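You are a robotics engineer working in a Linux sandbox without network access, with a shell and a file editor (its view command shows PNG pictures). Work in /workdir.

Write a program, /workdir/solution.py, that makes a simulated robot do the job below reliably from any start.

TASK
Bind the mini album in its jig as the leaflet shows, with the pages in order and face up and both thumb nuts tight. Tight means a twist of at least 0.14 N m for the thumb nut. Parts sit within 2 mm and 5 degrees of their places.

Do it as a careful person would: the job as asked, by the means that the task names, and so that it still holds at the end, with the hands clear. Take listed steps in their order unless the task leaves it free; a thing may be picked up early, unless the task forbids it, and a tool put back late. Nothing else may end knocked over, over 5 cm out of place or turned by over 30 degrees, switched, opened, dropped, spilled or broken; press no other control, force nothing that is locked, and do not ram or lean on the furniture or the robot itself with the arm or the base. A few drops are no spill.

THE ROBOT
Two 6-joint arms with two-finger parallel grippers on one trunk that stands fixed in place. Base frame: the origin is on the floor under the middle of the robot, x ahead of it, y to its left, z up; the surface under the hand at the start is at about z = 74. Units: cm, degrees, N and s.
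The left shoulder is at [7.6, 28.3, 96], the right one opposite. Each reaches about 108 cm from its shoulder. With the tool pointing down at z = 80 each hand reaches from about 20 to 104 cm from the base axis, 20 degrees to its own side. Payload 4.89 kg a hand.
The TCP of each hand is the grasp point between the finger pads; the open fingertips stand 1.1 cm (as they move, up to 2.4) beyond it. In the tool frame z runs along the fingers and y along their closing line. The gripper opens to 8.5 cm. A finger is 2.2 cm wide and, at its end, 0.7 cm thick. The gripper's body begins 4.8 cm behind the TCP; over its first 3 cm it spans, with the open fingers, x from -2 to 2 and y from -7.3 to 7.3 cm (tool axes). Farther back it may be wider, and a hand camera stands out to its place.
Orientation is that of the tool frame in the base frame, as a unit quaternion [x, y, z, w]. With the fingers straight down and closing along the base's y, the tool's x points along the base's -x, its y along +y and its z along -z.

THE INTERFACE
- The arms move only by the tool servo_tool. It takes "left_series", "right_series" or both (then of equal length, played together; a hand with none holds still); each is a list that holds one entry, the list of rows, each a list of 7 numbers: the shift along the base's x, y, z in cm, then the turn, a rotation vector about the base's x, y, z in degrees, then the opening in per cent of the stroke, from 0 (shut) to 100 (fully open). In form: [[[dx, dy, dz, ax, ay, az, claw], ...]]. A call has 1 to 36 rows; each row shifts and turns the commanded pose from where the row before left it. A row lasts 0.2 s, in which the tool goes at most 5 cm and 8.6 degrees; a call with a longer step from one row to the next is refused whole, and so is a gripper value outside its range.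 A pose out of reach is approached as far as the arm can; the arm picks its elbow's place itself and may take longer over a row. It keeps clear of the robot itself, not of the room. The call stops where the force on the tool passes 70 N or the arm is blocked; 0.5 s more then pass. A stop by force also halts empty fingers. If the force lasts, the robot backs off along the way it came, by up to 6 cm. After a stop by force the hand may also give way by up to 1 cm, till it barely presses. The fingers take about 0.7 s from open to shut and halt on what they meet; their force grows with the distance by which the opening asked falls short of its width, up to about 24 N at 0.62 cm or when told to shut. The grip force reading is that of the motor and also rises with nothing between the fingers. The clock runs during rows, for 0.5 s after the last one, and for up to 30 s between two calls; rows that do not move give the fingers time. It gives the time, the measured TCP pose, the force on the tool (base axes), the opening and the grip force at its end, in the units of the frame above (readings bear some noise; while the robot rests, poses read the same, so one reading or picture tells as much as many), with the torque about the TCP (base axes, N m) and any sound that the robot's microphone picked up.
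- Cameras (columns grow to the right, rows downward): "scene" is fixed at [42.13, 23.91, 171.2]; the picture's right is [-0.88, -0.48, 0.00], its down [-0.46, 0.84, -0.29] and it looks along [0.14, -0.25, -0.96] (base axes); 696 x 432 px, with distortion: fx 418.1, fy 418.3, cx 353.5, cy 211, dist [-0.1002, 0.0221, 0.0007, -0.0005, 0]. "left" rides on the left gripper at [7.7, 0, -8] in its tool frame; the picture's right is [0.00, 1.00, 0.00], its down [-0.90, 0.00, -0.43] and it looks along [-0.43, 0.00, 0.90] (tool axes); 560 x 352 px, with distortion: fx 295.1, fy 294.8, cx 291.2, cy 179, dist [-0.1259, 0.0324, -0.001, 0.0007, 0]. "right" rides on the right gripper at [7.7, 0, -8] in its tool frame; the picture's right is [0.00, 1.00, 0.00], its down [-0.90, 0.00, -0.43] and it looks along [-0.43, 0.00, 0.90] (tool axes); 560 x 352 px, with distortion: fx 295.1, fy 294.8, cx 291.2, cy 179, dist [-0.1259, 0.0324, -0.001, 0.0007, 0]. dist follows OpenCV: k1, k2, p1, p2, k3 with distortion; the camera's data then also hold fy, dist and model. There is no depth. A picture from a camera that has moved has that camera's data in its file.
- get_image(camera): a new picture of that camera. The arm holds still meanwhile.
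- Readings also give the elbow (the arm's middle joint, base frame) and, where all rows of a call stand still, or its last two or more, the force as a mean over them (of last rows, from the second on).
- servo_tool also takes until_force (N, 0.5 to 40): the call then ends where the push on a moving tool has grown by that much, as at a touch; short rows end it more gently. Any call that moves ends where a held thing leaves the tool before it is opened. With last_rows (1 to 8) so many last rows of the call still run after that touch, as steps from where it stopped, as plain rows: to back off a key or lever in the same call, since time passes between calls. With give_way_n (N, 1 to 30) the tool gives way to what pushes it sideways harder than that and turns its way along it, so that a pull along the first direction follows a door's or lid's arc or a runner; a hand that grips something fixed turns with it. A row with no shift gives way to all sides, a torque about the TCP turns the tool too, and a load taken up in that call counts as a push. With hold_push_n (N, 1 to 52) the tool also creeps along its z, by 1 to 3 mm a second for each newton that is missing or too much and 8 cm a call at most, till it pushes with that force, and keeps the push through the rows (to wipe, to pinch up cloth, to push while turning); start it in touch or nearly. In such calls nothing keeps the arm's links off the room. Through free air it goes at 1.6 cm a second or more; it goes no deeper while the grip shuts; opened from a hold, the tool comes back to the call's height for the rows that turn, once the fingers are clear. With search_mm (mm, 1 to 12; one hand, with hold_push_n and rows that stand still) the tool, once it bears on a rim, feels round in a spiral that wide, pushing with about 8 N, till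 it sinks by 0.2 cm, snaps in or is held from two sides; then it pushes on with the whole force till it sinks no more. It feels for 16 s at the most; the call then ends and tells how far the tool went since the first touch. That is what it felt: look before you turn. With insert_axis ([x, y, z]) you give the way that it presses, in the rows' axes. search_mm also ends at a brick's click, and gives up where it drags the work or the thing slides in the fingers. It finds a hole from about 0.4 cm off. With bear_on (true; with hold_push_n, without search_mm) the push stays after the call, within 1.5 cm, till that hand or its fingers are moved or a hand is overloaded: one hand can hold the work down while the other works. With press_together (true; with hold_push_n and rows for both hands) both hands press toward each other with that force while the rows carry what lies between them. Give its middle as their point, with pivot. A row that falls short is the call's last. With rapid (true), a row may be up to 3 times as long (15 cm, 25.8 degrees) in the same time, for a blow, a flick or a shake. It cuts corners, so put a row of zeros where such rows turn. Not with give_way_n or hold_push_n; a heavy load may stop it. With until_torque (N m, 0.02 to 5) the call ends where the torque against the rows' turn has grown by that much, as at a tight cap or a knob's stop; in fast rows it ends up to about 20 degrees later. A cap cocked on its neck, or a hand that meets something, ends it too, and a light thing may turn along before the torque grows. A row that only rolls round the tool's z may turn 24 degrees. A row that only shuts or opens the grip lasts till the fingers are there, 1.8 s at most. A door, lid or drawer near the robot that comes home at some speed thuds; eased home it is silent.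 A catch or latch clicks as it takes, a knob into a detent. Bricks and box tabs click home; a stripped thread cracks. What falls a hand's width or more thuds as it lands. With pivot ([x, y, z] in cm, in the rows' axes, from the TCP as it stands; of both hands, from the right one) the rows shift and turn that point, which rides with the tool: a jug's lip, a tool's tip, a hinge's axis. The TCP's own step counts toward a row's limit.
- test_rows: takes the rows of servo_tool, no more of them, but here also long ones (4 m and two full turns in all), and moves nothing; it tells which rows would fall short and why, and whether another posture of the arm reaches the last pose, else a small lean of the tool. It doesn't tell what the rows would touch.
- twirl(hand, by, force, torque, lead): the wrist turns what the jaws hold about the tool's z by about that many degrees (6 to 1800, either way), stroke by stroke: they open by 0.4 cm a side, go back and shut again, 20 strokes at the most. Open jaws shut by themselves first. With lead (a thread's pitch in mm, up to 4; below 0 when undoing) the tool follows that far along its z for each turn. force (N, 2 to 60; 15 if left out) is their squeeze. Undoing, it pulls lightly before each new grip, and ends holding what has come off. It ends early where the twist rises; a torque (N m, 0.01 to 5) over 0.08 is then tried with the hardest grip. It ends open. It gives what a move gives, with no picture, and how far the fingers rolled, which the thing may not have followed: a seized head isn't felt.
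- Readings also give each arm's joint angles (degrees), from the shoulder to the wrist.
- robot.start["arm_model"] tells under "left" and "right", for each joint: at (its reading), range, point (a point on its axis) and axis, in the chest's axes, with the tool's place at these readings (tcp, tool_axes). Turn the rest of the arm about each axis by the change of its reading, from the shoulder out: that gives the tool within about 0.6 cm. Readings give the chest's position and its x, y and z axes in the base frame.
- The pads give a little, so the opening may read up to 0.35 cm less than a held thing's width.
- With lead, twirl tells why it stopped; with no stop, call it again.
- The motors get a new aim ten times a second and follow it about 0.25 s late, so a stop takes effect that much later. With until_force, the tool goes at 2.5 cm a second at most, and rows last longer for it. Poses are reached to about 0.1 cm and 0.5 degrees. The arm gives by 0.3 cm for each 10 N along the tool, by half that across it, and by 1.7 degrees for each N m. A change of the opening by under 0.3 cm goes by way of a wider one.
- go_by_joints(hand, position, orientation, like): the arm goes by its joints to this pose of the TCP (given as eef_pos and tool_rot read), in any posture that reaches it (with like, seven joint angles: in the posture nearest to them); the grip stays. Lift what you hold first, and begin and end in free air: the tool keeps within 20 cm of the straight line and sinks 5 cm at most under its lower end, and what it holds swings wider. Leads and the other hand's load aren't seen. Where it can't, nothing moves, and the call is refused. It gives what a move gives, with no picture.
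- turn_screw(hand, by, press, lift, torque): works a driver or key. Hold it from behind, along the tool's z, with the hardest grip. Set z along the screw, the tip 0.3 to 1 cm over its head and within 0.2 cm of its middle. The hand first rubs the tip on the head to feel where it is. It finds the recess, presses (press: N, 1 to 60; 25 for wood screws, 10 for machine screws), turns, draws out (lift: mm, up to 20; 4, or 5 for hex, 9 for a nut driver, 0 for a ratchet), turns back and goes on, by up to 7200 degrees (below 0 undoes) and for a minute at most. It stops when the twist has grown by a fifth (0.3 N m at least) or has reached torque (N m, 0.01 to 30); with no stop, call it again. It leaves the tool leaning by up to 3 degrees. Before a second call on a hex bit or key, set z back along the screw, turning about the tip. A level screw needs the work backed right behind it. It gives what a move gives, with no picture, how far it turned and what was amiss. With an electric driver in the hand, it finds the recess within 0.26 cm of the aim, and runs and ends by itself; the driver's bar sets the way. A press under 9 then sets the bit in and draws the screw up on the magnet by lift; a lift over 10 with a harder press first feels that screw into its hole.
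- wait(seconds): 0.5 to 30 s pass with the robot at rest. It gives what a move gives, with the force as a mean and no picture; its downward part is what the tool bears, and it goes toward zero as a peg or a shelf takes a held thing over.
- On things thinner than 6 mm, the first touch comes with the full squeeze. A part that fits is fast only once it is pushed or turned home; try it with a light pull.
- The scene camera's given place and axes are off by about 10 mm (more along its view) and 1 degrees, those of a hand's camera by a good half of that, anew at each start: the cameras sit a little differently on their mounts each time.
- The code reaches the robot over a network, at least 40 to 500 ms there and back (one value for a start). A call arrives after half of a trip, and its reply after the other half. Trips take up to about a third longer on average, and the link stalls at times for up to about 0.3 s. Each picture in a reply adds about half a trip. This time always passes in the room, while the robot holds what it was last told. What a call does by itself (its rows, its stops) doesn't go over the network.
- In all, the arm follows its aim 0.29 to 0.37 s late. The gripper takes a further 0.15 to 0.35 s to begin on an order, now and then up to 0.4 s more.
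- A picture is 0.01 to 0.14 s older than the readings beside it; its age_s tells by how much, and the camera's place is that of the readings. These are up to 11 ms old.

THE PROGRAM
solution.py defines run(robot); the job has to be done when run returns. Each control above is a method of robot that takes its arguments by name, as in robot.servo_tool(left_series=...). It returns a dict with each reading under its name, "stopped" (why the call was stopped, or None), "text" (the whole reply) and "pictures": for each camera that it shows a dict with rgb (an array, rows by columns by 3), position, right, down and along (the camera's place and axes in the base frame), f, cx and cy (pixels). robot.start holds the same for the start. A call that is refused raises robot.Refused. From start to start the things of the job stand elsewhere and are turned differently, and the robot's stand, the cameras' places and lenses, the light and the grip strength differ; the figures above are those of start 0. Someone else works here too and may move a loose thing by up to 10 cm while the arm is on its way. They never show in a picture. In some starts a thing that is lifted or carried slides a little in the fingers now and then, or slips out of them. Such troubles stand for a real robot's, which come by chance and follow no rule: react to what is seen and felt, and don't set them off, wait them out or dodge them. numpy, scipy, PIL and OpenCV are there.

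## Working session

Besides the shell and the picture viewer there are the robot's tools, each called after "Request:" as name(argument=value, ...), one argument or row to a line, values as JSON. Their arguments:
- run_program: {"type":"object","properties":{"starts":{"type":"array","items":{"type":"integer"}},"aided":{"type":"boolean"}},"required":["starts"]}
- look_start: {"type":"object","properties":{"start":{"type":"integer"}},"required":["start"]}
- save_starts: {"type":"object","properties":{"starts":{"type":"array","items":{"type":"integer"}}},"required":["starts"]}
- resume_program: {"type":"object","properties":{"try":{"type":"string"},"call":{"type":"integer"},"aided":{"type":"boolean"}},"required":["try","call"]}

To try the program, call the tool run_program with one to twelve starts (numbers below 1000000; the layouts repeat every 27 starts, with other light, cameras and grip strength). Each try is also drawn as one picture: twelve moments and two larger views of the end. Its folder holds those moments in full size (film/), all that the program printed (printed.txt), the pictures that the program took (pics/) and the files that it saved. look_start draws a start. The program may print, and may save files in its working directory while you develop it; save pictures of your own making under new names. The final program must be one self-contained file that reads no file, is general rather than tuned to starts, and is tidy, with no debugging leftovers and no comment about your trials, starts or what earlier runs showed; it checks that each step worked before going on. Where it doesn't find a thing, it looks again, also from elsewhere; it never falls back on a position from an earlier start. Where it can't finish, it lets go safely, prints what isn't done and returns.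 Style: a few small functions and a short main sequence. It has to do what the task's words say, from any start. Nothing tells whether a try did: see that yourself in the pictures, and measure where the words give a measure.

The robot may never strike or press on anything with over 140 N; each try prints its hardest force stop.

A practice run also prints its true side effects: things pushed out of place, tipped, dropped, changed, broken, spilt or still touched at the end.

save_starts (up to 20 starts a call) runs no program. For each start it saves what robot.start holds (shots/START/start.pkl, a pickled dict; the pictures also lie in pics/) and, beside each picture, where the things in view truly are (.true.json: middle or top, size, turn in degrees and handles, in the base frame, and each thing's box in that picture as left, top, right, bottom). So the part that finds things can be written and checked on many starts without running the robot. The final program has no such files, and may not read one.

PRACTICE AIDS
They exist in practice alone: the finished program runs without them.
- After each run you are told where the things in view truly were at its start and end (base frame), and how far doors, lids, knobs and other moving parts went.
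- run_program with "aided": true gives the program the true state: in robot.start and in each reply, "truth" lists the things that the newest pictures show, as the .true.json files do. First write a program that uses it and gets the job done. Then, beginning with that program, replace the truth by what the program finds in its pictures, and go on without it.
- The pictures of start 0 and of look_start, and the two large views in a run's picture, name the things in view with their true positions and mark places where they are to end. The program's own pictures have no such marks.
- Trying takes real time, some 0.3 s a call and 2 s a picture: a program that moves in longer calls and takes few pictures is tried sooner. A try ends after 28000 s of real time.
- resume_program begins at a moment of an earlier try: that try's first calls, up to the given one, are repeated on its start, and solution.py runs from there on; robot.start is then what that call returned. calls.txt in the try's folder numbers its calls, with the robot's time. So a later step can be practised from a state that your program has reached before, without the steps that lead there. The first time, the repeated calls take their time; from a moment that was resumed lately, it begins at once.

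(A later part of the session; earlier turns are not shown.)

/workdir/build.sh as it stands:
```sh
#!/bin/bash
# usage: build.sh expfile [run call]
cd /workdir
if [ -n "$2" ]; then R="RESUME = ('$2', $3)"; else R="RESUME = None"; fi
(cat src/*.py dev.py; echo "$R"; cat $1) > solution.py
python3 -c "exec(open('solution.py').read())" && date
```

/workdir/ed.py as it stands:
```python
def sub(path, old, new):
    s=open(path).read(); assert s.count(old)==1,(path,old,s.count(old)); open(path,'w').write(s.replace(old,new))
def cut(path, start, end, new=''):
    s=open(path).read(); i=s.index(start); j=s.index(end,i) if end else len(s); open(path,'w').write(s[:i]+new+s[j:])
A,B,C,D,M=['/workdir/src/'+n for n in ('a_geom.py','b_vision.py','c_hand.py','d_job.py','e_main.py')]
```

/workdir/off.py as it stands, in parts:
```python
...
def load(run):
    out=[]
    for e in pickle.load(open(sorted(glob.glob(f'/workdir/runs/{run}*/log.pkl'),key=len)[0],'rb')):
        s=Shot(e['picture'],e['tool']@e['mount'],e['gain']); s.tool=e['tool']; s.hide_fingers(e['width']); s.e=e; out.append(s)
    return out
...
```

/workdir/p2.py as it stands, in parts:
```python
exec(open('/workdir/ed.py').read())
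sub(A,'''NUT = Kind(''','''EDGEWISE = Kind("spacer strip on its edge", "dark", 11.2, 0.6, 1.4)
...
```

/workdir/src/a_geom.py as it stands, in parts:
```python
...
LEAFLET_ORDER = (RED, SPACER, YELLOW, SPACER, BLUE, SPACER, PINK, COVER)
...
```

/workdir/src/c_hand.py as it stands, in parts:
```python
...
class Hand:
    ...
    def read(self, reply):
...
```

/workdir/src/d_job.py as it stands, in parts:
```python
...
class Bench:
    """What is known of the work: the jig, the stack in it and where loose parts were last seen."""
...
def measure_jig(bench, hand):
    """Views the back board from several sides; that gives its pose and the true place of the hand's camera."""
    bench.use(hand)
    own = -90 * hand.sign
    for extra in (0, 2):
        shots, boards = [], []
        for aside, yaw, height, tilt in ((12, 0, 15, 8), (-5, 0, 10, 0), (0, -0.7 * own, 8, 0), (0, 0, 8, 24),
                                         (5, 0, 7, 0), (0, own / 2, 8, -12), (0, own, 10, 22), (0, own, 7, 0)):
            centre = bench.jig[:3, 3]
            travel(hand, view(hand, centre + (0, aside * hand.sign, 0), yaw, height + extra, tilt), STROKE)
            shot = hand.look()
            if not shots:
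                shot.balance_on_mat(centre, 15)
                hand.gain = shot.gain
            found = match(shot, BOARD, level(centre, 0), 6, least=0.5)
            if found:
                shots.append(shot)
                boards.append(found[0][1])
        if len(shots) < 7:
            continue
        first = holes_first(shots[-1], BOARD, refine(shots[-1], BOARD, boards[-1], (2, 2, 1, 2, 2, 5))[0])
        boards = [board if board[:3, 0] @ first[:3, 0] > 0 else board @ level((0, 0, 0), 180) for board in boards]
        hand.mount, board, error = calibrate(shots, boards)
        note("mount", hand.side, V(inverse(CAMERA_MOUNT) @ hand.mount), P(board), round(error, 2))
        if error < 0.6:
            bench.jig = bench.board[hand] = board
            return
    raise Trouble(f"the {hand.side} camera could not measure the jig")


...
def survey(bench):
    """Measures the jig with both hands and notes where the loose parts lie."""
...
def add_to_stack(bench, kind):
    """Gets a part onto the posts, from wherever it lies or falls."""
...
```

```bash
cd /workdir; for r in runs/050_*; do echo "== $r"; grep -E "TROUBLE|SHORT|x reseat|x nudge|x swept|x fine cover|x bedded|^stack|^laid|lying" $r/notes.txt | cut -c1-110; done; grep -h "x fine pink" runs/050_*/notes.txt
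```

```text
== runs/050_start52
stack [0.03 0.01 0.66] [-7.27 -0.3  -0.31] 0.79 0.58
x bedded [66.11 -2.04 78.77] F [ 0.7 -2.6 -0.1] w 5.79 
x fine cover [ 0.05 -0.01] 0.88
SHORT [67.90 1.80 80.15 | -180.0 t0.1] [67.92 1.81 80.18 | -175.8 t0.1]
== runs/050_start53
x bedded [86.04  3.07 78.63] F [1.4 1.2 1.2] w 5.78 
x fine cover [0.08 0.07] 0.87
== runs/050_start54
x bedded [66.05 -1.9  78.81] F [ 0.6 -1.1 -0.4] w 5.81 
x fine cover [-0.   -0.03] 0.85
== runs/050_start55
x bedded [81.2   2.89 79.04] F [-0.9 -0.6  3.3] w 5.8 
x fine cover [0.29 0.25] 0.94
x reseat
x bedded [81.18  3.03 78.78] F [-1.8 -2.4  0.7] w 5.82 
x fine cover [0.09 0.08] 0.92
laid [90.32 15.31 76.86] F [-0.3  0.3  1.5] w 2.14 stopped in row 6 (left hand): the force on the tool changed
== runs/050_start56
TROUBLE the pink page did not reach the posts: stopped in row 11 (left hand): the held thing left the tool; th
stack [0.11 0.79 1.12] [25.5  -0.02 -0.26] 1.0 0.92
TROUBLE the grip on the pink page failed
stack [-0.04  1.16  1.2 ] [26.19 -0.92  2.68] 0.98 0.9
TROUBLE the grip on the pink page failed
stack [-0.04  1.1   1.16] [27.39 -0.22  0.03] 1.0 0.88
x swept [79.96 -1.6  78.04] F [0.7 0.4 0.2] w 0.0 stopped in row 2 (right hand): the force on the tool changed
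x bedded [76.06 -2.09 79.17] F [ 1.3 -1.4  1.7] w 5.81 
x fine cover [0.   0.04] 0.88
== runs/050_start57
TROUBLE the holes of the spacer strip miss the posts
laid [68.17 -1.76 76.43] F [ 0.5 -0.8  0.9] w 1.51 stopped in row 7 (left hand): the force on the tool changed
TROUBLE the holes of the yellow page miss the posts
laid [66.04 -1.73 76.12] F [ 0.  -0.5  0. ] w 5.23 stopped in row 7 (left hand): the force on the tool changed
x bedded [76.17 -1.93 78.62] F [-4.1 -1.2  4. ] w 5.79 
x fine cover [0.05 0.03] 0.92
== runs/050_start58
x bedded [71.16  2.86 78.79] F [ 0.6 -2.8  4. ] w 5.79 
x fine cover [0.06 0.11] 0.9
== runs/050_start59
stack [-0.   -0.03  0.38] [-5.01  0.69 -0.37] 0.96 0.92
TROUBLE the holes of the blue page miss the posts
laid [71.02 -1.87 76.09] F [-0.5  0.2  0.9] w 5.2 stopped in row 7 (left hand): the force on the tool changed 
TROUBLE the blue page has twisted in the fingers
stack [-0.03  0.06  0.35] [ 2.28 -2.73  0.53] 0.94 0.9
stack [-0.03 -0.01  0.36] [ 1.03 -2.28  0.63] 0.96 0.92
x bedded [81.05 -2.03 78.8 ] F [ 0.7  0.4 -0.2] w 5.79 
x fine cover [0.07 0.08] 0.9
laid [88.42 12.31 76.9 ] F [ 0.6 -0.1  2.3] w 2.17 stopped in row 6 (left hand): the force on the tool changed
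TROUBLE the thumb nut did not reach the posts: stopped in row 6 (right hand): the held thing left the tool; th
== runs/050_start60
x bedded [81.17  3.16 78.9 ] F [-0.7 -1.9  4.9] w 5.8 
x fine cover [0.08 0.06] 0.94
laid [90.75 15.03 77.8 ] F [-1.8  0.1  6.1] w 1.1 stopped in row 5 (left hand): the force on the tool changed 
SHORT [83.04 6.80 80.22 | -180.0 t0.2] [83.04 6.80 80.22 | -175.5 t0.1]
SHORT [82.98 -0.82 80.28 | 180.0 t0.2] [82.96 -0.84 80.18 | -176.1 t0.2]
== runs/050_start61
stack [-0.07  0.04  0.65] [-1.76  0.92  0.91] 0.82 0.81
x bedded [76.02  7.99 78.66] F [ 1.9 -0.2  0.1] w 5.79 
x fine cover [-0.01  0.01] 0.9
laid [87.53  6.34 77.03] F [ 0.4 -0.7  1.4] w 2.23 stopped in row 6 (left hand): the force on the tool changed
== runs/050_start62
stack [0.06 0.02 0.66] [-1.36 -1.04 -0.91] 0.75 0.81
TROUBLE the pink page cannot be threaded in this grip
laid [66.17 -1.86 76.07] F [ 0.9 -0.1  1. ] w 5.19 stopped in row 7 (left hand): the force on the tool changed
x bedded [76.04 -1.99 78.7 ] F [1.4 0.2 3.2] w 5.81 
x fine cover [0. 0.] 0.9
x nudge [79.86 -1.98 78.7 ] F [1.9 0.1 0.5] w 0.0 stopped in row 20 (left hand): the force on the tool changed
== runs/050_start72
stack [0.12 0.05 1.16] [-2.19  0.82  0.7 ] 0.84 0.8
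x bedded [86.08 -1.98 78.66] F [ 0.2 -0.5  0.7] w 5.81 
x fine cover [0.   0.01] 0.9
laid [85.49 11.69 76.83] F [-0.5 -0.6  1.7] w 2.17 stopped in row 7 (right hand): the force on the tool change
SHORT [87.94 1.77 80.29 | -180.0 t0.1] [87.91 1.75 80.31 | -176.0 t0.1]
TROUBLE the thumb nut did not reach the posts: stopped in row 8 (right hand): the held thing left the tool; th
laid [74.18  2.03 76.42] F [-0.4  0.1  0.1] w 2.11 stopped in row 7 (right hand): the force on the tool change
lying [73.89 3.00 75.12 | 93.7 t90.0] -86 0.89
laid [73.98  2.11 76.27] F [-0.4  0.   1. ] w 2.15 stopped in row 7 (right hand): the force on the tool change
x fine pink page [0.08 0.07] 0.94
x fine pink page [0.15 0.1 ] 0.87
x fine pink page [0.05 0.09] 0.9
x fine pink page [0.13 0.16] 0.94
x fine pink page [0.04 0.14] 0.88
x fine pink page [0.3  0.22] 0.79
x fine pink page [0.2  0.18] 0.69
x fine pink page [0.05 0.07] 0.94
x fine pink page [0.17 0.1 ] 0.79
x fine pink page [0.1  0.12] 0.94
x fine pink page [0.04 0.08] 0.9
x fine pink page [0.12 0.09] 0.94
x fine pink page [0.09 0.1 ] 0.92
```

```bash
cd /workdir && sed -n '1,2p' runs/050_start57/notes.txt | cut -c1-140; awk '/MARK.*add red/,/MARK.*add blue/' runs/050_start57/notes.txt | grep -vE "^(above|lean|grip|carried)" | cut -c1-100
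```

```text
mount left [-0.09  0.94 -0.99] [-0.93 -0.35 -0.74] [76.27 -1.96 75.58 | -89.9 t0.0] 0.13
mount right [ 0.47 -0.18  0.  ] [-0.04  0.17  0.17] [76.10 -1.97 75.50 | -90.1 t0.0] 0.1
MARK 43 add red page t=67 cpu=12
look red page [66.35 -25.04 75.40 | -107.7 t0.0] 0.95 1.0
held [0.1  0.05 0.08] [0.25 0.16 0.02] 0.88 [0.17 0.01 1.42] 5.21
gap 0.48 0.4 11.3
work_down 2.43 [76.13 -1.79 80.03] F [-0.4 -0.1  0.4] w 5.21 stopped in row 3 (right hand): the forc
work_down 1.53 [76.27 -1.74 79.13] F [ 0.3 -0.4  1.7] w 5.21 stopped in row 5 (right hand): the forc
work_down -0.02 [76.17 -1.86 77.58] F [-0.6  0.6  0.9] w 5.21 
scan 0.05 0.92
x fine red page [0.06 0.09] 0.98
MARK 67 add spacer strip t=108 cpu=13
look spacer strip [93.09 20.51 75.58 | -94.2 t0.0] 0.92 0.94
held [ 0.28  0.1  -0.11] [ 0.08 -0.31  0.01] 0.84 [-0.28  0.01  1.8 ] 1.51
gap 0.69 0.3 7.7
work_down 1.92 [78.18 -1.59 80.49] F [-0.2 -0.5  1.1] w 1.51 stopped in row 4 (left hand): the force
work_down 1.90 [78.25 -1.66 80.47] F [-0.8  0.4  0.9] w 1.51 stopped in row 3 (left hand): the force
work_down 1.91 [78.07 -1.7  80.48] F [ 0.5 -0.1  0.1] w 1.51 stopped in row 2 (left hand): the force
work_down 1.90 [78.24 -1.8  80.47] F [-0.1  0.2  0.6] w 1.51 stopped in row 3 (left hand): the force
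work_down 1.90 [78.1  -1.61 80.47] F [0.1 0.1 1. ] w 1.51 stopped in row 3 (left hand): the force on
TROUBLE the holes of the spacer strip miss the posts
laid [68.17 -1.76 76.43] F [ 0.5 -0.8  0.9] w 1.51 stopped in row 7 (left hand): the force on the to
look spacer strip [68.17 -1.86 74.30 | -90.0 t0.0] 0.91 0.97
x strip [68.20 -1.89 74.14 | -90.1 t1.7] [68.20 -1.89 74.14 | -90.1 t0.0] [24.4 24.4]
x dark 0.93 0.02
look spacer [68.20 -1.89 74.30 | -90.1 t0.0] 1 1
touch [68.3  -1.86 76.36] F [-0.1 -0.1  0.9] w 2.73 stopped in row 4 (right hand): the force on the 
touch again [68.31 -1.86 76.4 ] F [ 1.1 -1.3  3. ] w 2.11 
held [-0.03  0.11 -0.06] [0.28 0.58 0.05] 0.91 [-0.02  0.02  2.19] 1.46
gap 0.31 0.7 9.5
work_down 1.38 [78.09 -1.89 79.88] F [ 0.5 -0.1  1.2] w 1.46 stopped in row 8 (right hand): the forc
work_down -0.04 [77.97 -2.05 78.46] F [0.1 1.2 0.8] w 1.46 
scan -0.15 0.9
x fine spacer strip [0.07 0.08] 0.69
MARK 126 add yellow page t=209 cpu=17
look yellow page [85.78 21.00 75.49 | -94.3 t0.0] 1.0 0.94
held [0.19 0.02 0.03] [ 0.27 -0.15  0.17] 0.89 [-0.29  0.01  1.5 ] 5.23
gap 0.41 0.5 9.3
work_down 2.04 [76.27 -1.63 80.23] F [-0.3 -0.7  2. ] w 5.23 stopped in row 4 (left hand): the force
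work_down 2.02 [76.31 -1.76 80.21] F [ 0.4 -0.3  1. ] w 5.23 stopped in row 3 (left hand): the force
work_down 2.03 [76.4  -1.6  80.22] F [0.  0.2 1.5] w 5.23 stopped in row 2 (left hand): the force on
work_down 2.04 [76.31 -1.75 80.23] F [-0.2  0.8  0.1] w 5.23 stopped in row 3 (left hand): the force
work_down 2.01 [76.26 -1.54 80.2 ] F [0.2 0.2 2.1] w 5.23 stopped in row 3 (left hand): the force on
TROUBLE the holes of the yellow page miss the posts
laid [66.04 -1.73 76.12] F [ 0.  -0.5  0. ] w 5.23 stopped in row 7 (left hand): the force on the to
look yellow page [66.05 -1.76 74.20 | -90.1 t0.0] 0.97 0.99
held [0.11 0.12 0.12] [0.1  0.39 0.09] 0.9 [-0.06  0.02  1.77] 5.2
gap 0.12 0.4 11.4
work_down 1.35 [76.17 -2.06 79.44] F [-0.4  0.   0.9] w 5.2 stopped in row 8 (right hand): the force
work_down 0.01 [76.18 -2.   78.1 ] F [-0.2 -0.5  1. ] w 5.2 
scan 0.1 0.95
x fine yellow page [0.13 0.06] 0.96
MARK 176 add spacer strip t=299 cpu=19
look spacer strip [88.06 -32.07 75.50 | -107.8 t0.0] 0.93 0.95
held [ 0.07 -0.21  0.12] [ 0.15 -0.91 -0.05] 0.76 [0.03 0.03 1.53] 1.49
gap 0.97 0.8 10.0
work_down 1.25 [78.05 -1.93 80.25] F [-0.5 -0.4 -0.6] w 1.49 stopped in row 4 (right hand): the forc
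work_down 0.02 [78.02 -2.04 79.02] F [-0.4  0.5  0.3] w 1.49 
scan -0.15 0.9
x fine spacer strip [0.03 0.03] 0.87
MARK 199 add blue page t=335 cpu=19
```

```bash
cd /workdir && awk '/MARK.*add blue/,/MARK.*add pink/' runs/050_start59/notes.txt | grep -vE "^(above|lean)" | cut -c1-100; echo; awk '/MARK.*add pink/,/MARK.*add cover/' runs/050_start62/notes.txt | cut -c1-100;  echo; grep -B9 -A8 "^laid" runs/050_start60/notes.txt | cut -c1-100
```

```text
MARK 135 add blue page t=240 cpu=15
look blue page [68.28 21.76 75.47 | -71.2 t0.0] 0.96 0.99
grip [68.2  21.83 76.93] F [-0.15 -0.05 -0.06] w 5.2 
carried [81.24 -1.94 81.19] F [-0.4 -0.1  0.2] w 5.2 
held [ 0.09 -0.06  0.09] [0.12 0.03 0.02] 0.87 [-0.17 -0.01  1.37] 5.2
gap 0.52 0.3 5.2
work_down 1.45 [81.41 -1.84 80.1 ] F [-0.3 -0.9  0.7] w 5.2 stopped in row 3 (left hand): the force 
work_down 1.45 [81.42 -1.85 80.1 ] F [-0.9 -0.4  1. ] w 5.2 stopped in row 3 (left hand): the force 
work_down 1.45 [81.41 -1.82 80.1 ] F [ 0.  -0.3  0.3] w 5.2 stopped in row 3 (left hand): the force 
work_down 1.46 [81.32 -1.83 80.11] F [-0.3 -0.7  2.5] w 5.2 stopped in row 3 (left hand): the force 
work_down 1.45 [81.41 -1.81 80.1 ] F [0.5 0.5 1.9] w 5.2 stopped in row 3 (left hand): the force on 
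TROUBLE the holes of the blue page miss the posts
laid [71.02 -1.87 76.09] F [-0.5  0.2  0.9] w 5.2 stopped in row 7 (left hand): the force on the too
look blue page [71.02 -1.76 74.24 | -89.9 t0.0] 1.0 0.99
grip [71.   -1.77 76.1 ] F [-0.2  -0.12  1.89] w 5.19 
carried [81.04 -2.03 81.24] F [-1.2  0.1 -0.1] w 5.19 
held [0.04 0.01 0.03] [-0.08  0.3  -0.04] 0.86 [ 0.03 -0.02  1.83] 5.19
gap 0.1 0.4 7.1
TROUBLE the blue page has twisted in the fingers
scan 0.55 0.88
stack [-0.03  0.06  0.35] [ 2.28 -2.73  0.53] 0.94 0.9
work_down 0.42 [82.97 -2.04 79.64] F [0.  0.  0.8] w 0.0 stopped in row 16 (right hand): the force o
work_down 0.18 [83.05 -1.94 79.4 ] F [-0.4  0.   3.4] w 0.0 
scan 0.4 0.89
stack [-0.03 -0.01  0.36] [ 1.03 -2.28  0.63] 0.96 0.92
MARK 186 add spacer strip t=334 cpu=17
look spacer strip [89.74 -25.80 75.54 | -87.2 t0.0] 0.96 0.96
grip [ 89.79 -25.8   77.22] F [-0.2   0.12 -0.14] w 1.47 
carried [82.91 -2.03 81.52] F [ 0.6  0.3 -0.1] w 1.47 
held [-0.06  0.07 -0.08] [-0.02  0.36  0.04] 0.79 [-0.08 -0.03  1.76] 1.47
gap 0.73 0.7 5.3
work_down 1.14 [83.   -2.05 80.68] F [-0.4 -0.5  0.7] w 1.47 stopped in row 4 (right hand): the forc
work_down 1.12 [83.05 -2.08 80.66] F [0.6 0.9 0.3] w 1.47 stopped in row 4 (right hand): the force o
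work_down -0.01 [82.91 -2.05 79.53] F [ 0.4 -0.2  0.9] w 1.47 
scan -0.2 0.87
x fine spacer strip [-0.01  0.01] 0.9
MARK 210 add pink page t=375 cpu=17

MARK 186 add pink page t=312 cpu=17
look pink page [77.08 24.48 75.43 | -83.2 t0.0] 0.98 0.95
lean -0.0 -0.0 0 0.6
above [-0.08  0.07  0.02] [77.   24.55 78.47] F [-0.8  0.2 -1. ] w 6.48 
grip [77.06 24.63 76.79] F [ 0.12 -0.09  0.  ] w 5.19 
carried [76.14 -1.88 81.02] F [ 0.4 -0.1 -0.7] w 5.19 
held [-0.23 -0.07  0.31] [3.07 2.64 0.32] 0.79 [ 0.08 -0.06  1.06] 5.19
gap 1.06 4.2 8.9
TROUBLE the pink page cannot be threaded in this grip
laid [66.17 -1.86 76.07] F [ 0.9 -0.1  1. ] w 5.19 stopped in row 7 (left hand): the force on the to
look pink page [66.13 -2.04 74.20 | -90.1 t0.0] 0.97 0.94
lean 0.0 0.0 0 0.2
above [-0.04 -0.14  0.02] [66.09 -2.18 77.54] F [-0.8  0.7  0.5] w 6.48 
grip [66.01 -2.13 76.07] F [-0.27  0.02  3.62] w 5.19 
carried [75.88 -2.29 81.24] F [ 0.4 -0.2  0. ] w 5.19 
held [ 0.07 -0.15  0.09] [0.18 0.07 0.17] 0.94 [-0.01  0.03  1.77] 5.19
gap 0.11 0.2 11.4
work_down 0.37 [76.27 -2.03 79.46] F [ 0.3 -0.3  1.1] w 5.19 stopped in row 7 (right hand): the forc
work_down 0.05 [76.22 -1.96 79.14] F [ 0.4  0.  -0.4] w 5.19 
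scan 0.1 0.94
x fine pink page [0.12 0.09] 0.94
MARK 222 add cover t=379 cpu=18

x bed [81.13  3.16 78.91] F [-0.8 -0.4  1.1] w 5.8 stopped in row 4 (right hand): the force on the t
x bedded [81.17  3.16 78.9 ] F [-0.7 -1.9  4.9] w 5.8 
scan 0.05 0.86
x fine cover [0.08 0.06] 0.94
MARK 205 fasten 0 t=428 cpu=18
look thumb nut [99.17 19.31 75.25 | -0.0 t0.0] 1.0 0.97
hole 0.007
above [-0.   -0.02  0.1 ] [98.29 19.5  79.67] F [-0.1  0.3 -0.4] w 3.56 
grip [98.72 19.35 76.98] F [ 0.12 -0.04  0.29] w 2.18 
laid [90.75 15.03 77.8 ] F [-1.8  0.1  6.1] w 1.1 stopped in row 5 (left hand): the force on the too
look thumb nut [91.36 14.88 75.33 | 0.0 t0.0] 0.88 0.96
hole 0.006
above [-0.05 -0.    0.08] [91.31 14.88 79.62] F [-0.3 -0.7 -0.4] w 3.53 
grip [91.39 14.83 76.84] F [-0.02  0.07 -0.01] w 2.18 
carried [82.99  6.83 82.26] F [-0.1 -0.3  0. ] w 2.18 
touch -0.31 [83.01  6.81 80.83] F [-0.4 -0.4 -0.6] w 2.18 stopped in row 6 (left hand): the force on
sunk -0.41 [83.    6.81 80.73] F [ 0.2 -0.1  2. ] w 2.18 
album [-0.07 -0.01  0.02] [ 0.43  0.21 -0.08]
```

```bash
cd /workdir && cat > t13.py <<'E'
import glob,re,sys,numpy as np
rows=[]
Z={'red':75.5,'yellow':76.0,'blue':76.5,'pink':77.0,'cover':77.2}
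for f in sorted(glob.glob('runs/'+sys.argv[1]+'_*/notes.txt')):
    kind=''; held=None; seq=[]; prev='red'; clean=True
    for l in open(f).read().split('\n')+['']:
        n=[float(x) for x in re.findall(r'-?\d+\.?\d*',l)]
        if l.startswith('work_down') and held is not None:
            seq.append(n[0]+gap+z); side='L' if 'left' in l else 'R' if 'right' in l else '?'; continue
        if seq:
            tips=sum(s>78.15 for s in seq)
            rows.append((f[5:16],kind,held,tips,len(seq),side,clean)); seq=[]; held=None; clean=False
        if l.startswith('MARK') and ' add ' in l:
            kind=l.split()[3]; z=Z[prev]+0.2 if kind=='spacer' else Z[kind]; prev=prev if kind=='spacer' else kind; clean=True
        if l.startswith('held'): held=n[:7]
        if l.startswith('TROUBLE'): held=None; clean=False
        if l.startswith('gap'): gap=n[0]
rows=[r for r in rows if r[6]]
print(len(rows))
for lo,hi in ((0,.05),(.05,.1),(.1,.15),(.15,.2),(.2,.3),(.3,9)):
    s=[r for r in rows if lo<=abs(r[2][0])<hi]
    print(lo,hi,len(s),np.bincount([r[3] for r in s],minlength=6))
for r in rows:
    if r[3]>1 or abs(r[2][0])>.2: print(r[:6])
E
python3 t13.py 050; ls runs | sed 's/_.*//' | uniq -c | tr '\n' ' '
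```

```text
94
0 0.05 36 [29  7  0  0  0  0]
0.05 0.1 34 [25  7  1  0  0  1]
0.1 0.15 14 [11  1  0  0  2  0]
0.15 0.2 8 [2 3 1 0 1 1]
0.2 0.3 2 [0 0 0 0 1 1]
0.3 9 0 [0 0 0 0 0 0]
('050_start57', 'spacer', [0.28, 0.1, -0.11, 0.08, -0.31, 0.01, 0.84], 5, 5, 'L')
('050_start57', 'yellow', [0.19, 0.02, 0.03, 0.27, -0.15, 0.17, 0.89], 5, 5, 'L')
('050_start57', 'blue', [0.28, 0.06, 0.01, 0.01, -0.04, -0.89, 0.87], 4, 5, 'L')
('050_start57', 'pink', [0.14, 0.01, 0.03, 0.83, -0.18, 0.65, 0.87], 4, 5, 'L')
('050_start59', 'yellow', [0.15, -0.15, 0.07, 0.11, -0.08, -0.51, 0.88], 4, 5, 'L')
('050_start59', 'spacer', [0.15, -0.07, -0.03, -0.16, -0.07, -0.22, 0.85], 2, 5, 'L')
('050_start59', 'blue', [0.09, -0.06, 0.09, 0.12, 0.03, 0.02, 0.87], 5, 5, 'L')
('050_start59', 'spacer', [-0.06, 0.07, -0.08, -0.02, 0.36, 0.04, 0.79], 2, 3, '?')
('050_start59', 'pink', [0.14, 0.0, 0.08, 0.13, -0.13, -0.18, 0.9], 4, 5, 'L')
      1 003       1 004       1 005       2 006       2 007       1 008       1 009       1 010       2 011       1 012       1 013       1 014       1 015       1 016       1 017       1 018       1 019       3 020       6 021      12 022       1 023       1 024       1 025       1 026       6 027      12 028       4 029      12 030      12 031      12 032      12 033       1 034      12 035      12 036       2 037       1 038       1 039       1 040       1 041       1 042       1 043       1 044       1 045       1 046       1 047       1 048       1 049      12 050 
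```

```bash
cd /workdir && sed -n 1,275p src/b_vision.py
```

```text
# ---------------------------------------------------------------- pictures

COLOURS = {  # hue from, hue to, least and most saturation
    "red": (350, 374, 0.45, 1.0), "pink": (320, 362, 0.13, 0.43), "yellow": (41, 62, 0.52, 1.0),
    "blue": (210, 240, 0.42, 1.0), "teal": (155, 198, 0.33, 1.0), "wood": (10, 44, 0.17, 0.7),
    "brass": (37, 64, 0.47, 1.0), "warm": (15, 110, 0.05, 1.0)}
MAT_COLOUR = np.array([0.9, 1.0, 1.1])


class Shot:
    """A picture with its camera's pose, white balance and the region that the fingers hide."""

    def __init__(self, picture, camera=None, gain=1.0):
        self.picture = picture
        self.camera = self.given_pose(picture) if camera is None else camera
        self.size = np.array(picture["rgb"].shape[1::-1])
        self.hidden = np.zeros(picture["rgb"].shape[:2], np.uint8)
        self.tool = None
        self.balance(gain)

    @staticmethod
    def given_pose(picture):
        axes = np.array([picture["right"], picture["down"], picture["along"]], float).T
        return pose(picture["position"], Rotation.from_matrix(axes).as_rotvec(degrees=True))

    def balance(self, gain):
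        self.gain = gain
        self.rgb = (self.picture["rgb"] * gain).astype(np.float32)
        self.hsv = cv2.cvtColor(cv2.GaussianBlur(self.rgb, (0, 0), 0.7), cv2.COLOR_RGB2HSV)
        self.masks = {}

    def balance_on_mat(self, centre, reach):
        """Takes the bluer half of the greyish pixels round a place on the table to be the mat."""
        pixels, seen = self.plan(level((*centre[:2], TABLE_Z), 0), reach, 0.5, self.picture["rgb"])
        pixels = pixels[seen].astype(float)
        pixels = pixels[(pixels.min(1) > 0.55 * pixels.max(1)) & (pixels.min(1) > 45) & (pixels.max(1) < 235)]
        if len(pixels) > 200:
            ratios = pixels / pixels[:, 1:2]
            blueness = ratios[:, 2] / ratios[:, 0]
            self.balance(MAT_COLOUR / np.median(ratios[blueness >= np.median(blueness)], 0))

    def hide_fingers(self, opening):
        tip, inner = fingertip(opening), opening / 2
        for side in (-1, 1):
            for half, near, far, top, bottom in ((1.2, inner - 0.03, inner + 0.9, tip - 4.2, tip + 0.05),
                                                 (1.4, inner + 0.4, inner + 2.0, tip - 5.0, tip - 2.5),
                                                 (1.9, inner + 0.7, inner + 3.0, tip - 6.0, tip - 4.6)):
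                box = [(x, side * y, z) for x in (-half, half) for y in (near, far) for z in (top, bottom)]
                corners = np.clip(self.project(apply(self.tool, box)), -2000, 2000).astype(np.int32)
                cv2.fillConvexPoly(self.hidden, cv2.convexHull(corners), 1)

    def project(self, points, camera=None):
        local = apply(inverse(self.camera if camera is None else camera), points)
        x, y = np.moveaxis(local[..., :2] / np.maximum(local[..., 2:], 1e-3), -1, 0)
        k1, k2, p1, p2, k3 = self.picture["dist"]
        r2 = np.minimum(x * x + y * y, 4.0)
        radial = 1 + r2 * (k1 + r2 * (k2 + r2 * k3))
        u = x * radial + 2 * p1 * x * y + p2 * (r2 + 2 * x * x)
        v = y * radial + p1 * (r2 + 2 * y * y) + 2 * p2 * x * y
        return np.stack([self.picture["f"] * u + self.picture["cx"], self.picture["fy"] * v + self.picture["cy"]], -1)

    def sample(self, image, pixels):
        return map_coordinates(image, [pixels[..., 1], pixels[..., 0]], order=1, mode="nearest")

    def colours(self, pixels):
        return np.stack([self.sample(self.rgb[..., channel], pixels) for channel in range(3)], -1)

    def sees(self, pixels):
        return np.all((pixels > 1) & (pixels < self.size - 2), -1) & (self.sample(self.hidden, pixels) == 0)

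    def plan(self, frame, reach, cell, image):
        """The image laid on the xy plane of a frame (rows along y), and where the picture shows that plane."""
        steps = np.arange(-round(reach / cell), round(reach / cell) + 1) * cell
        x, y = np.meshgrid(steps, steps)
        pixels = self.project(apply(frame, np.stack([x, y, 0 * x], -1))).astype(np.float32)
        return cv2.remap(image, pixels[..., 0], pixels[..., 1], cv2.INTER_LINEAR), self.sees(pixels)

    def mask(self, colour):
        if colour not in self.masks:
            hue, saturation, value = np.moveaxis(self.hsv, -1, 0)
            if colour == "dark":
                mat = (abs(hue - 210) < 40) & (abs(saturation - 0.2) < 0.12) & (value > 50) & (self.hidden == 0)
                usual = np.median(value[mat]) if mat.sum() > 500 else 0.8 * np.median(value)
                shaded_mat = (abs(hue - 220) < 50) & (saturation > 0.11) & (value > 0.36 * usual)
                found = (value < 0.72 * usual) & (saturation < 0.33) & ~shaded_mat
            else:
                first, last, least, most = COLOURS[colour]
                found = ((hue - first) % 360 < last - first) & (saturation > least) & (saturation <= most)
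                found &= value > 25
            self.masks[colour] = found.astype(np.float32)
            if colour in ("brass", "warm"):  # bridges the highlights
                self.masks[colour] = cv2.morphologyEx(self.masks[colour], cv2.MORPH_CLOSE, np.ones((7, 7)))
        return self.masks[colour]


def pattern(kind, x, y):
    """The regions that make up a part's look, as (colour, +1 if it is there or -1 if not, region)."""
    if kind is NUT:
        radius = np.hypot(x, y)
        ring = (radius > 1.4) & (radius < 2.3)
        sectors = [("brass", -1, ring & (along > radius / 2)) for along in (x, -x, y, -y)]
        return [("brass", 1, radius < 0.95)] + sectors
    outside = np.maximum(abs(x) - kind.length / 2, abs(y) - kind.width / 2)
    body, ring = outside < -0.1, (outside > 0.1) & (outside < 0.9)
    regions = [(kind.colour, -1, ring & side) for side in
               (abs(x) > kind.length / 2, y > kind.width / 2, y < -kind.width / 2)]
    if kind.picture:
        half, low, high = kind.picture
        patch = np.maximum(abs(x) - half, abs(y - (low + high) / 2) - (high - low) / 2)
        regions.append((kind.colour, -1, patch < -0.2))
        body &= patch > 0.15
    else:
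        regions.append((kind.colour, 1, body & (abs(x) < 2.2) & (abs(y) < 1.8)))
    if kind.ground:
        regions.append((kind.ground, 1, (outside > 0.4) & (outside < 1.4)))
    return regions + [(kind.colour, 1, body & (x < 0)), (kind.colour, 1, body & (x >= 0))]


def match(shot, kind, frame, reach, turns=None, least=0.25):
    """Where the part's look fits on the xy plane of a frame, as (score, pose), the best first."""
    cell = 0.25 if reach > 15 else 0.15
    half = int((kind.length / 2 + 2.2) / cell)
    if turns is None:
        turns = [0] if kind is NUT else np.arange(0, 360 if kind.picture else 180, 5)
    x, y = np.meshgrid(*[np.arange(-half, half + 1) * cell] * 2)
    plans, best, best_turn = {}, -1.0, 0.0
    for turn in turns:
        cos, sin = np.cos(np.radians(turn)), np.sin(np.radians(turn))
        scores = []
        for colour, sign, region in pattern(kind, cos * x + sin * y, cos * y - sin * x):
            if colour not in plans:
                mask, seen = shot.plan(frame, reach + half * cell, cell, shot.mask(colour))
                plans[colour] = (2 * mask - 1) * seen
            kernel = (sign * region / region.sum()).astype(np.float32)
            scores.append(cv2.matchTemplate(plans[colour], kernel, cv2.TM_CCORR))
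        score = 0.6 * np.min(scores, 0) + 0.4 * np.mean(scores, 0)
        best_turn = np.where(score > best, turn, best_turn)
        best = np.maximum(best, score)
    found = []
    while best.max() > least and len(found) < 8:
        row, column = np.unravel_index(best.argmax(), best.shape)
        place = (np.array([column, row]) - len(best) // 2) * cell
        found.append((best[row, column], frame @ level((*place, 0), best_turn[row, column])))
        rows, columns = np.ogrid[:len(best), :len(best)]
        local = apply(level((0, 0, 0), -best_turn[row, column]),
                      np.stack(np.broadcast_arrays(columns - column, rows - row, 0), -1) * cell)
        best[(abs(local[..., 0]) < 0.9 * kind.length) & (abs(local[..., 1]) < 0.9 * kind.width)] = -1
    return found


def fitness(shot, kind, parts):
    """How well the picture's colours fit the part at each of these poses, from -1 to 1."""
    x, y = np.meshgrid(np.arange(-7, 7, 0.11), np.arange(-4, 4, 0.11))
    parts, scores = np.array(parts), []
    for colour, sign, region in pattern(kind, x, y):
        points = np.random.default_rng(0).choice(np.stack([x, y, 0 * x], -1)[region], 60)
        pixels = shot.project(points @ parts[:, :3, :3].transpose(0, 2, 1) + parts[:, None, :3, 3])
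        scores.append(np.mean(sign * (2 * shot.sample(shot.mask(colour), pixels) - 1) * shot.sees(pixels), 1))
    return 0.3 * np.min(scores, 0) + 0.7 * np.mean(scores, 0)


def search(score, part, slack, seed=0):
    """Finds a pose that may be far from the first one, by drawing poses ever closer round those that score best."""
    random = np.random.default_rng(seed)
    mean, spread = np.zeros(6), np.diag(np.square(slack))
    for _ in range(16):
        trials = random.multivariate_normal(mean, spread, 250)
        changes = np.tile(np.eye(4), (len(trials), 1, 1))
        changes[:, :3, :3], changes[:, :3, 3] = Rotation.from_rotvec(trials[:, 3:], True).as_matrix(), trials[:, :3]
        best = trials[np.argsort(score(part @ changes))[-25:]]
        mean, spread = best.mean(0), 0.4 * spread + 0.6 * np.cov(best.T)
    return part @ pose(mean[:3], mean[3:])


def holes_first(shot, kind, part):
    """Of the two ways round that a plain rectangle can lie, the one with dark spots where the holes are."""
    def brightness(frame):
        spots = holes(kind)[:, None] + [(x, y, 0) for x, y in product(np.linspace(-0.4, 0.4, 7), repeat=2)]
        values = shot.sample(shot.hsv[..., 2], shot.project(apply(frame, spots)))
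        return np.mean(np.percentile(values, 8, axis=1) / np.percentile(values, 75, axis=1))
    return min((part, part @ level((0, 0, 0), 180)), key=brightness)


def outline(kind):
    """Points on the edges of a part's top face, with their normals that point out of the material."""
    angles = np.arange(24) * np.pi / 12
    circle = np.stack([np.cos(angles), np.sin(angles), 0 * angles], 1)
    if kind is NUT:
        return circle * kind.width / 2, circle
    a, b = kind.length / 2, kind.width / 2
    points, normals = [], []
    for side in (-1, 1):
        points += [(u, side * b, 0) for u in np.linspace(0.5 - a, a - 0.5, 20)]
        points += [(side * a, u, 0) for u in np.linspace(0.35 - b, b - 0.35, 10)]
        normals += [(0, side, 0)] * 20 + [(side, 0, 0)] * 10
    points, normals = np.array(points, float), np.array(normals, float)
    if kind is BOARD:
        free = np.where(normals[:, 0] == 0, abs(points[:, 0]) < 4.1, abs(points[:, 1]) < 1.5)
        return points[free], normals[free]
    rims = [centre + HOLE_RADIUS * circle[::2] for centre in holes(kind)]
    return np.vstack([points, *rims]), np.vstack([normals, -circle[::2], -circle[::2]])


def likeness(shot, kind, part, colours):
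    """How much colours resemble the part as this picture shows it, from 0 to 1."""
    points, normals = outline(kind)
    pixels = shot.project(apply(part, points - 0.3 * normals))
    pixels = pixels[shot.sees(pixels) & (shot.sample(shot.mask(kind.colour), pixels) > 0.9)]
    if len(pixels) < 5:
        return np.zeros(colours.shape[:-1])
    own = np.median(shot.colours(pixels), 0)
    scale = np.maximum(colours @ own / (own @ own), 1e-3)
    tint = np.linalg.norm(colours - scale[..., None] * own, axis=-1) / (0.1 * scale * np.linalg.norm(own) + 6)
    return np.exp(-tint ** 2 - (np.log(scale) / 0.55) ** 2)


def visible_outline(shot, kind, part, widest_wall):
    """The outline's points that show as a clean edge, with their pixels and their normals in the picture."""
    points, normals = outline(kind)
    pixels = shot.project(apply(part, points))
    tangent = shot.project(apply(part, points + 0.01 * np.cross((0, 0, 1), normals))) - pixels
    outward = tangent[:, ::-1] * (1, -1) / np.linalg.norm(tangent, axis=1, keepdims=True)
    outward *= np.sign(np.sum(outward * (shot.project(apply(part, points + 0.01 * normals)) - pixels), 1))[:, None]
    lower = points - (0, 0, kind.thickness)
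    lower_pixels = shot.project(apply(part, lower))
    wall = np.sum(outward * (lower_pixels - pixels), 1)
    usable = (wall < widest_wall) | (kind is NUT)
    if kind is SPACER:  # its walls are as dark as its top, so their lower edge is what shows
        on_rim = (abs(points[:, 0]) < kind.length / 2) & (abs(points[:, 1]) < kind.width / 2)
        usable |= ~on_rim | (wall > 0.8 * wall[on_rim].max())
        points, pixels = np.where(wall[:, None] > 0, lower, points), np.where(wall[:, None] > 0, lower_pixels, pixels)
    usable &= shot.sees(pixels)
    return points[usable], pixels[usable], outward[usable]


def find_edges(shot, kind, part, reach):
    """Looks `reach` pixels to both sides of the outline.

    Gives the model's points, the pixels found for them, their normals and how many were looked for."""
    points, pixels, outward = visible_outline(shot, kind, part, 0.35 if reach < 6 else 5.0)
    steps = np.arange(-reach - 3, reach + 3.01, 0.25)
    lines = pixels[:, None] + steps[None, :, None] * outward[:, None]
    colours = shot.colours(lines)
    slope = 4 * np.linalg.norm(gaussian_filter1d(colours, 3, axis=1, order=1), axis=2)
    own, seen = likeness(shot, kind, part, colours), shot.sees(lines)
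    middle, before, after = slope[:, 12:-12], slope[:, 11:-13], slope[:, 13:-11]
    merit = np.sqrt(middle) * own[:, :-24] * (1 - 0.9 * own[:, 24:])
    merit *= (middle >= before) & (middle > after) & (middle > 2.5) & seen[:, :-24] & seen[:, 24:]
    at = np.arange(len(points)), merit.argmax(1)
    bend = np.minimum(before[at] - 2 * middle[at] + after[at], -1e-6)
    offset = steps[12:-12][at[1]] + 0.125 * (before[at] - after[at]) / bend
    good = merit[at] > 0.35
    return points[good], (pixels + offset[:, None] * outward)[good], outward[good], len(points)


def edge_errors(shot, part, edges, camera=None):
    points, pixels, outward, _ = edges
    return np.sum((shot.project(apply(part, points), camera) - pixels) * outward, 1)


def refine(shot, kind, part, slack, reaches=(14, 8, 4, 2.5)):
    """Fits the outline to the picture. `slack` is the doubt in the first pose (its own axes; cm, degrees).

    Gives the pose and the share of the outline that agrees with it."""
    change = np.zeros(6)
    for reach in reaches:
        edges = find_edges(shot, kind, part @ pose(change[:3], change[3:]), reach)

        def errors(trial):
            return edge_errors(shot, part @ pose(trial[:3], trial[3:]), edges)

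        for _ in range(3):
            weight = 1 / np.sqrt(1 + (errors(change) / (reach / 5)) ** 2) / (reach / 3)
```

```bash
cd /workdir && sed -n 275,392p src/b_vision.py; python3 - <<'E'
import pickle
L=pickle.load(open('runs/050_start57/log.pkl','rb'))
print([(i,e['who'],e['side'][0]) for i,e in enumerate(L)][:36])
E
```

```text
            weight = 1 / np.sqrt(1 + (errors(change) / (reach / 5)) ** 2) / (reach / 3)
            change = least_squares(lambda trial: np.r_[errors(trial) * weight, trial / slack], change, max_nfev=4).x
    agree = np.sum(abs(errors(change)) < 1.0) / max(edges[3], 12 if kind is NUT else 25)
    return part @ pose(change[:3], change[3:]), agree


def measure(shot, kind, part, slack):
    """Like refine, but searches more widely where the outline does not fit at once."""
    near = np.minimum(slack, (1, 1, 1, 6, 6, 6))
    fits = [refine(shot, kind, part, near)]
    while max(agree for _, agree in fits) < 0.7 and len(fits) < 7:
        rough = search(lambda parts: fitness(shot, kind, parts), part, slack, len(fits))
        fits.append(refine(shot, kind, rough, near, (8, 4, 2.5)))
    return max(fits, key=lambda fit: fit[1] + fitness(shot, kind, fit[:1])[0])


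def dark_and_light(shots, middles, margin=0.0):
    """For each pose of a spacer's middle, how much of its silhouettes is dark in the pictures and how much is not."""
    half, random = np.array([SPACER.length, SPACER.width, SPACER.thickness]) / 2 + margin, np.random.default_rng(0)
    areas, middles = half.prod() / half, np.array(middles)
    normals = np.eye(3)[random.choice(3, 700, p=areas / areas.sum())] * random.choice((-1, 1), (700, 1))
    points = np.where(normals, normals, random.uniform(-1, 1, (700, 3))) * half
    turns = middles[:, :3, :3].transpose(0, 2, 1)
    points, normals, total = points @ turns + middles[:, None, :3, 3], normals @ turns, 0.0
    for shot in shots:
        rays, pixels = shot.camera[:3, 3] - points, shot.project(points)
        sizes = areas.sum() * abs(np.sum(normals * rays, -1)) / np.linalg.norm(rays, axis=-1) ** 3 * shot.sees(pixels)
        dark = shot.sample(shot.mask("dark"), pixels)
        total += np.mean(sizes * np.array([dark, 1 - dark]), -1)
    return total


def fallen_spacer(shots, guess):
    """Fits a spacer at any roll to its silhouettes. Gives the pose of its upper face, or None if it is not there."""
    def score(middles):
        return np.subtract(*dark_and_light(shots, middles))

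    fits = [search(score, guess @ pose(rotvec=(roll, 0, 0)), (1, 1, 1, 25, 7, 7)) for roll in (-50, 50)]
    middle = fits[np.argmax(score(fits))]
    flat = search(score, level(middle[:3, 3], yaw_of(middle)), (0.3, 0.3, 0.3, 0, 0, 2))
    note("x strip", P(middle), P(flat), np.round(1000 * score([middle, flat]), 1))
    if score([flat]) > 0.93 * score([middle]):
        middle = flat
    dark, light = dark_and_light(shots, [middle])[:, 0]
    dark_rim, light_rim = dark_and_light(shots, [middle], 0.4)[:, 0] - (dark, light)
    note("x dark", round(dark / (dark + light + 1e-9), 2), round(dark_rim / (dark_rim + light_rim + 1e-9), 2))
    if dark <= 1.5 * light or light_rim <= 2 * dark_rim:
        return None
    return middle @ pose(rotvec=(180 * (middle[2, 2] < 0), 0, 0)) @ pose((0, 0, SPACER.thickness / 2))


def triangulate(shots, points):
    """Where the lines of sight meet that run from each shot's camera through its point."""
    eyes = [shot.camera[:3, 3] for shot in shots]
    across = [np.eye(3) - np.outer(ray, ray) / (ray @ ray) for ray in np.subtract(points, eyes)]
    return np.linalg.solve(sum(across), sum(matrix @ eye for matrix, eye in zip(across, eyes)))


def other_end(face):
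    return face @ pose((0, 0, -NUT.thickness), (180, 0, 0))


def silhouette_fit(shots, nut):
    """How well a nut at this pose fills its silhouettes, up to 1."""
    rims = apply(nut, np.vstack([outline(NUT)[0], outline(NUT)[0] - (0, 0, NUT.thickness)]))
    scores = []
    for shot in shots:
        hull = cv2.convexHull(shot.project(rims).astype(np.float32))[:, 0]
        rays = np.linspace(hull, np.roll(hull, 1, 0), 4) - hull.mean(0)
        inner, outer = (shot.sample(shot.mask("warm"), hull.mean(0) + scale * rays).mean() for scale in (0.9, 1.15))
        scores.append(inner - outer)
    return np.mean(scores)


def lying_nut(shots, middle):
    """Fits a nut that lies on its side near a point. Gives the pose of the end that faces the last camera."""
    def end(x):
        return level(x[:3], x[3]) @ pose((NUT.thickness / 2, 0, 0), (0, 90, 0))

    fits = [minimize(lambda x: -silhouette_fit(shots, end(x)), (*middle, yaw), method="Nelder-Mead",
                     options={"initial_simplex": (*middle, yaw) + np.eye(5, 4) * (0.5, 0.5, 0.3, 25), "maxfev": 150})
            for yaw in (0, 45, 90, 135)]
    best = end(min(fits, key=lambda fit: fit.fun).x)
    return max((best, other_end(best)), key=lambda face: (shots[-1].camera - face)[:3, 3] @ face[:3, 2])


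def closed_end(shot, face):
    """The pose of a nut's closed end: that of the face in view if its middle is evenly shaded, else that of the other."""
    x, y = np.mgrid[-1:1:19j, -1:1:19j]
    inside = np.hypot(x, y) <= 1
    values = shot.plan(face, 0.45, 0.05, shot.hsv[..., 2])[0][inside]
    slopes = np.stack([x[inside], y[inside], np.ones(len(values))], 1)
    contrast = np.std(values - slopes @ np.linalg.lstsq(slopes, values, rcond=None)[0]) / values.mean()
    note("hole", round(contrast, 3))
    return face if contrast < 0.05 else other_end(face)


def calibrate(shots, board):
    """Finds the camera's true place on its hand together with the board's pose, from several views of the board."""
    views = [refine(shot, BOARD, guess, (2, 2, 1, 2, 2, 5))[0] for shot, guess in zip(shots, board)]
    edges = [find_edges(shot, BOARD, view, 2.5) for shot, view in zip(shots, views)]
    start = level((*views[0][:2, 3], TABLE_Z + REST_HEIGHT + BOARD.thickness), yaw_of(views[0]))
    slack = np.array([1, 1, 1, 2, 2, 2, 5, 5, 0.1, 10])

    def unpack(x):
        return CAMERA_MOUNT @ pose(x[:3], x[3:6]), start @ level(x[6:9], x[9])

    def errors(x):
        mount, frame = unpack(x)
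        return np.concatenate([edge_errors(shot, frame, found, shot.tool @ mount) for shot, found in zip(shots, edges)])

    x = np.zeros(10)
    for scale in (100, 2, 0.7, 0.4, 0.4):
        weight = 1 / np.sqrt(1 + (errors(x) / scale) ** 2)
        x = least_squares(lambda trial: np.r_[errors(trial) * weight, trial / slack], x).x
    return *unpack(x), np.median(abs(errors(x)))
[(0, 'measure_jig', 'l'), (1, 'measure_jig', 'l'), (2, 'measure_jig', 'l'), (3, 'measure_jig', 'l'), (4, 'measure_jig', 'l'), (5, 'measure_jig', 'l'), (6, 'measure_jig', 'l'), (7, 'measure_jig', 'l'), (8, 'overview', 'l'), (9, 'overview', 'l'), (10, 'measure_jig', 'r'), (11, 'measure_jig', 'r'), (12, 'measure_jig', 'r'), (13, 'measure_jig', 'r'), (14, 'measure_jig', 'r'), (15, 'measure_jig', 'r'), (16, 'measure_jig', 'r'), (17, 'measure_jig', 'r'), (18, 'overview', 'r'), (19, 'overview', 'r'), (20, 'locate_flat', 'r'), (21, 'in_hand', 'r'), (22, 'look_at_stack', 'r'), (23, 'locate_flat', 'l'), (24, 'in_hand', 'l'), (25, 'locate_flat', 'r'), (26, 'locate_fallen_spacer', 'r'), (27, 'locate_fallen_spacer', 'r'), (28, 'locate_fallen_spacer', 'r'), (29, 'in_hand', 'r'), (30, 'look_at_stack', 'r'), (31, 'locate_flat', 'l'), (32, 'in_hand', 'l'), (33, 'locate_flat', 'r'), (34, 'in_hand', 'r'), (35, 'look_at_stack', 'r')]
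```

```bash
cd /workdir && python3 - <<'E'
exec(open('/workdir/ed.py').read())
sub(D, '''        for aside, yaw, height, tilt in ((12, 0, 15, 8), (-5, 0, 10, 0), (0, -0.7 * own, 8, 0), (0, 0, 8, 24),
                                         (5, 0, 7, 0), (0, own / 2, 8, -12), (0, own, 10, 22), (0, own, 7, 0)):''',
'''        for aside, yaw, height, tilt in ((12, 0, 15, 8), (-5, 0, 10, 0), (0, -0.7 * own, 8, 0), (0, 0, 8, 24), (5, 0, 7, 0),
                                         (0, own / 2, 8, -12), (0, own, 10, 22), (0, own, 7, 0), (0, own, 3, 0)):''')
E
cat > exp15.py <<'E'
def main(robot):
    bench = Bench(robot)
    survey(bench)
    for kind in LEAFLET_ORDER[:3]: add_to_stack(bench, kind)
E
./build.sh exp15.py; python3 - <<'E'
import json,glob,numpy as np
for s in (3,5): 
    pass
E
```

```text
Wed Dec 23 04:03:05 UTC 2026
```

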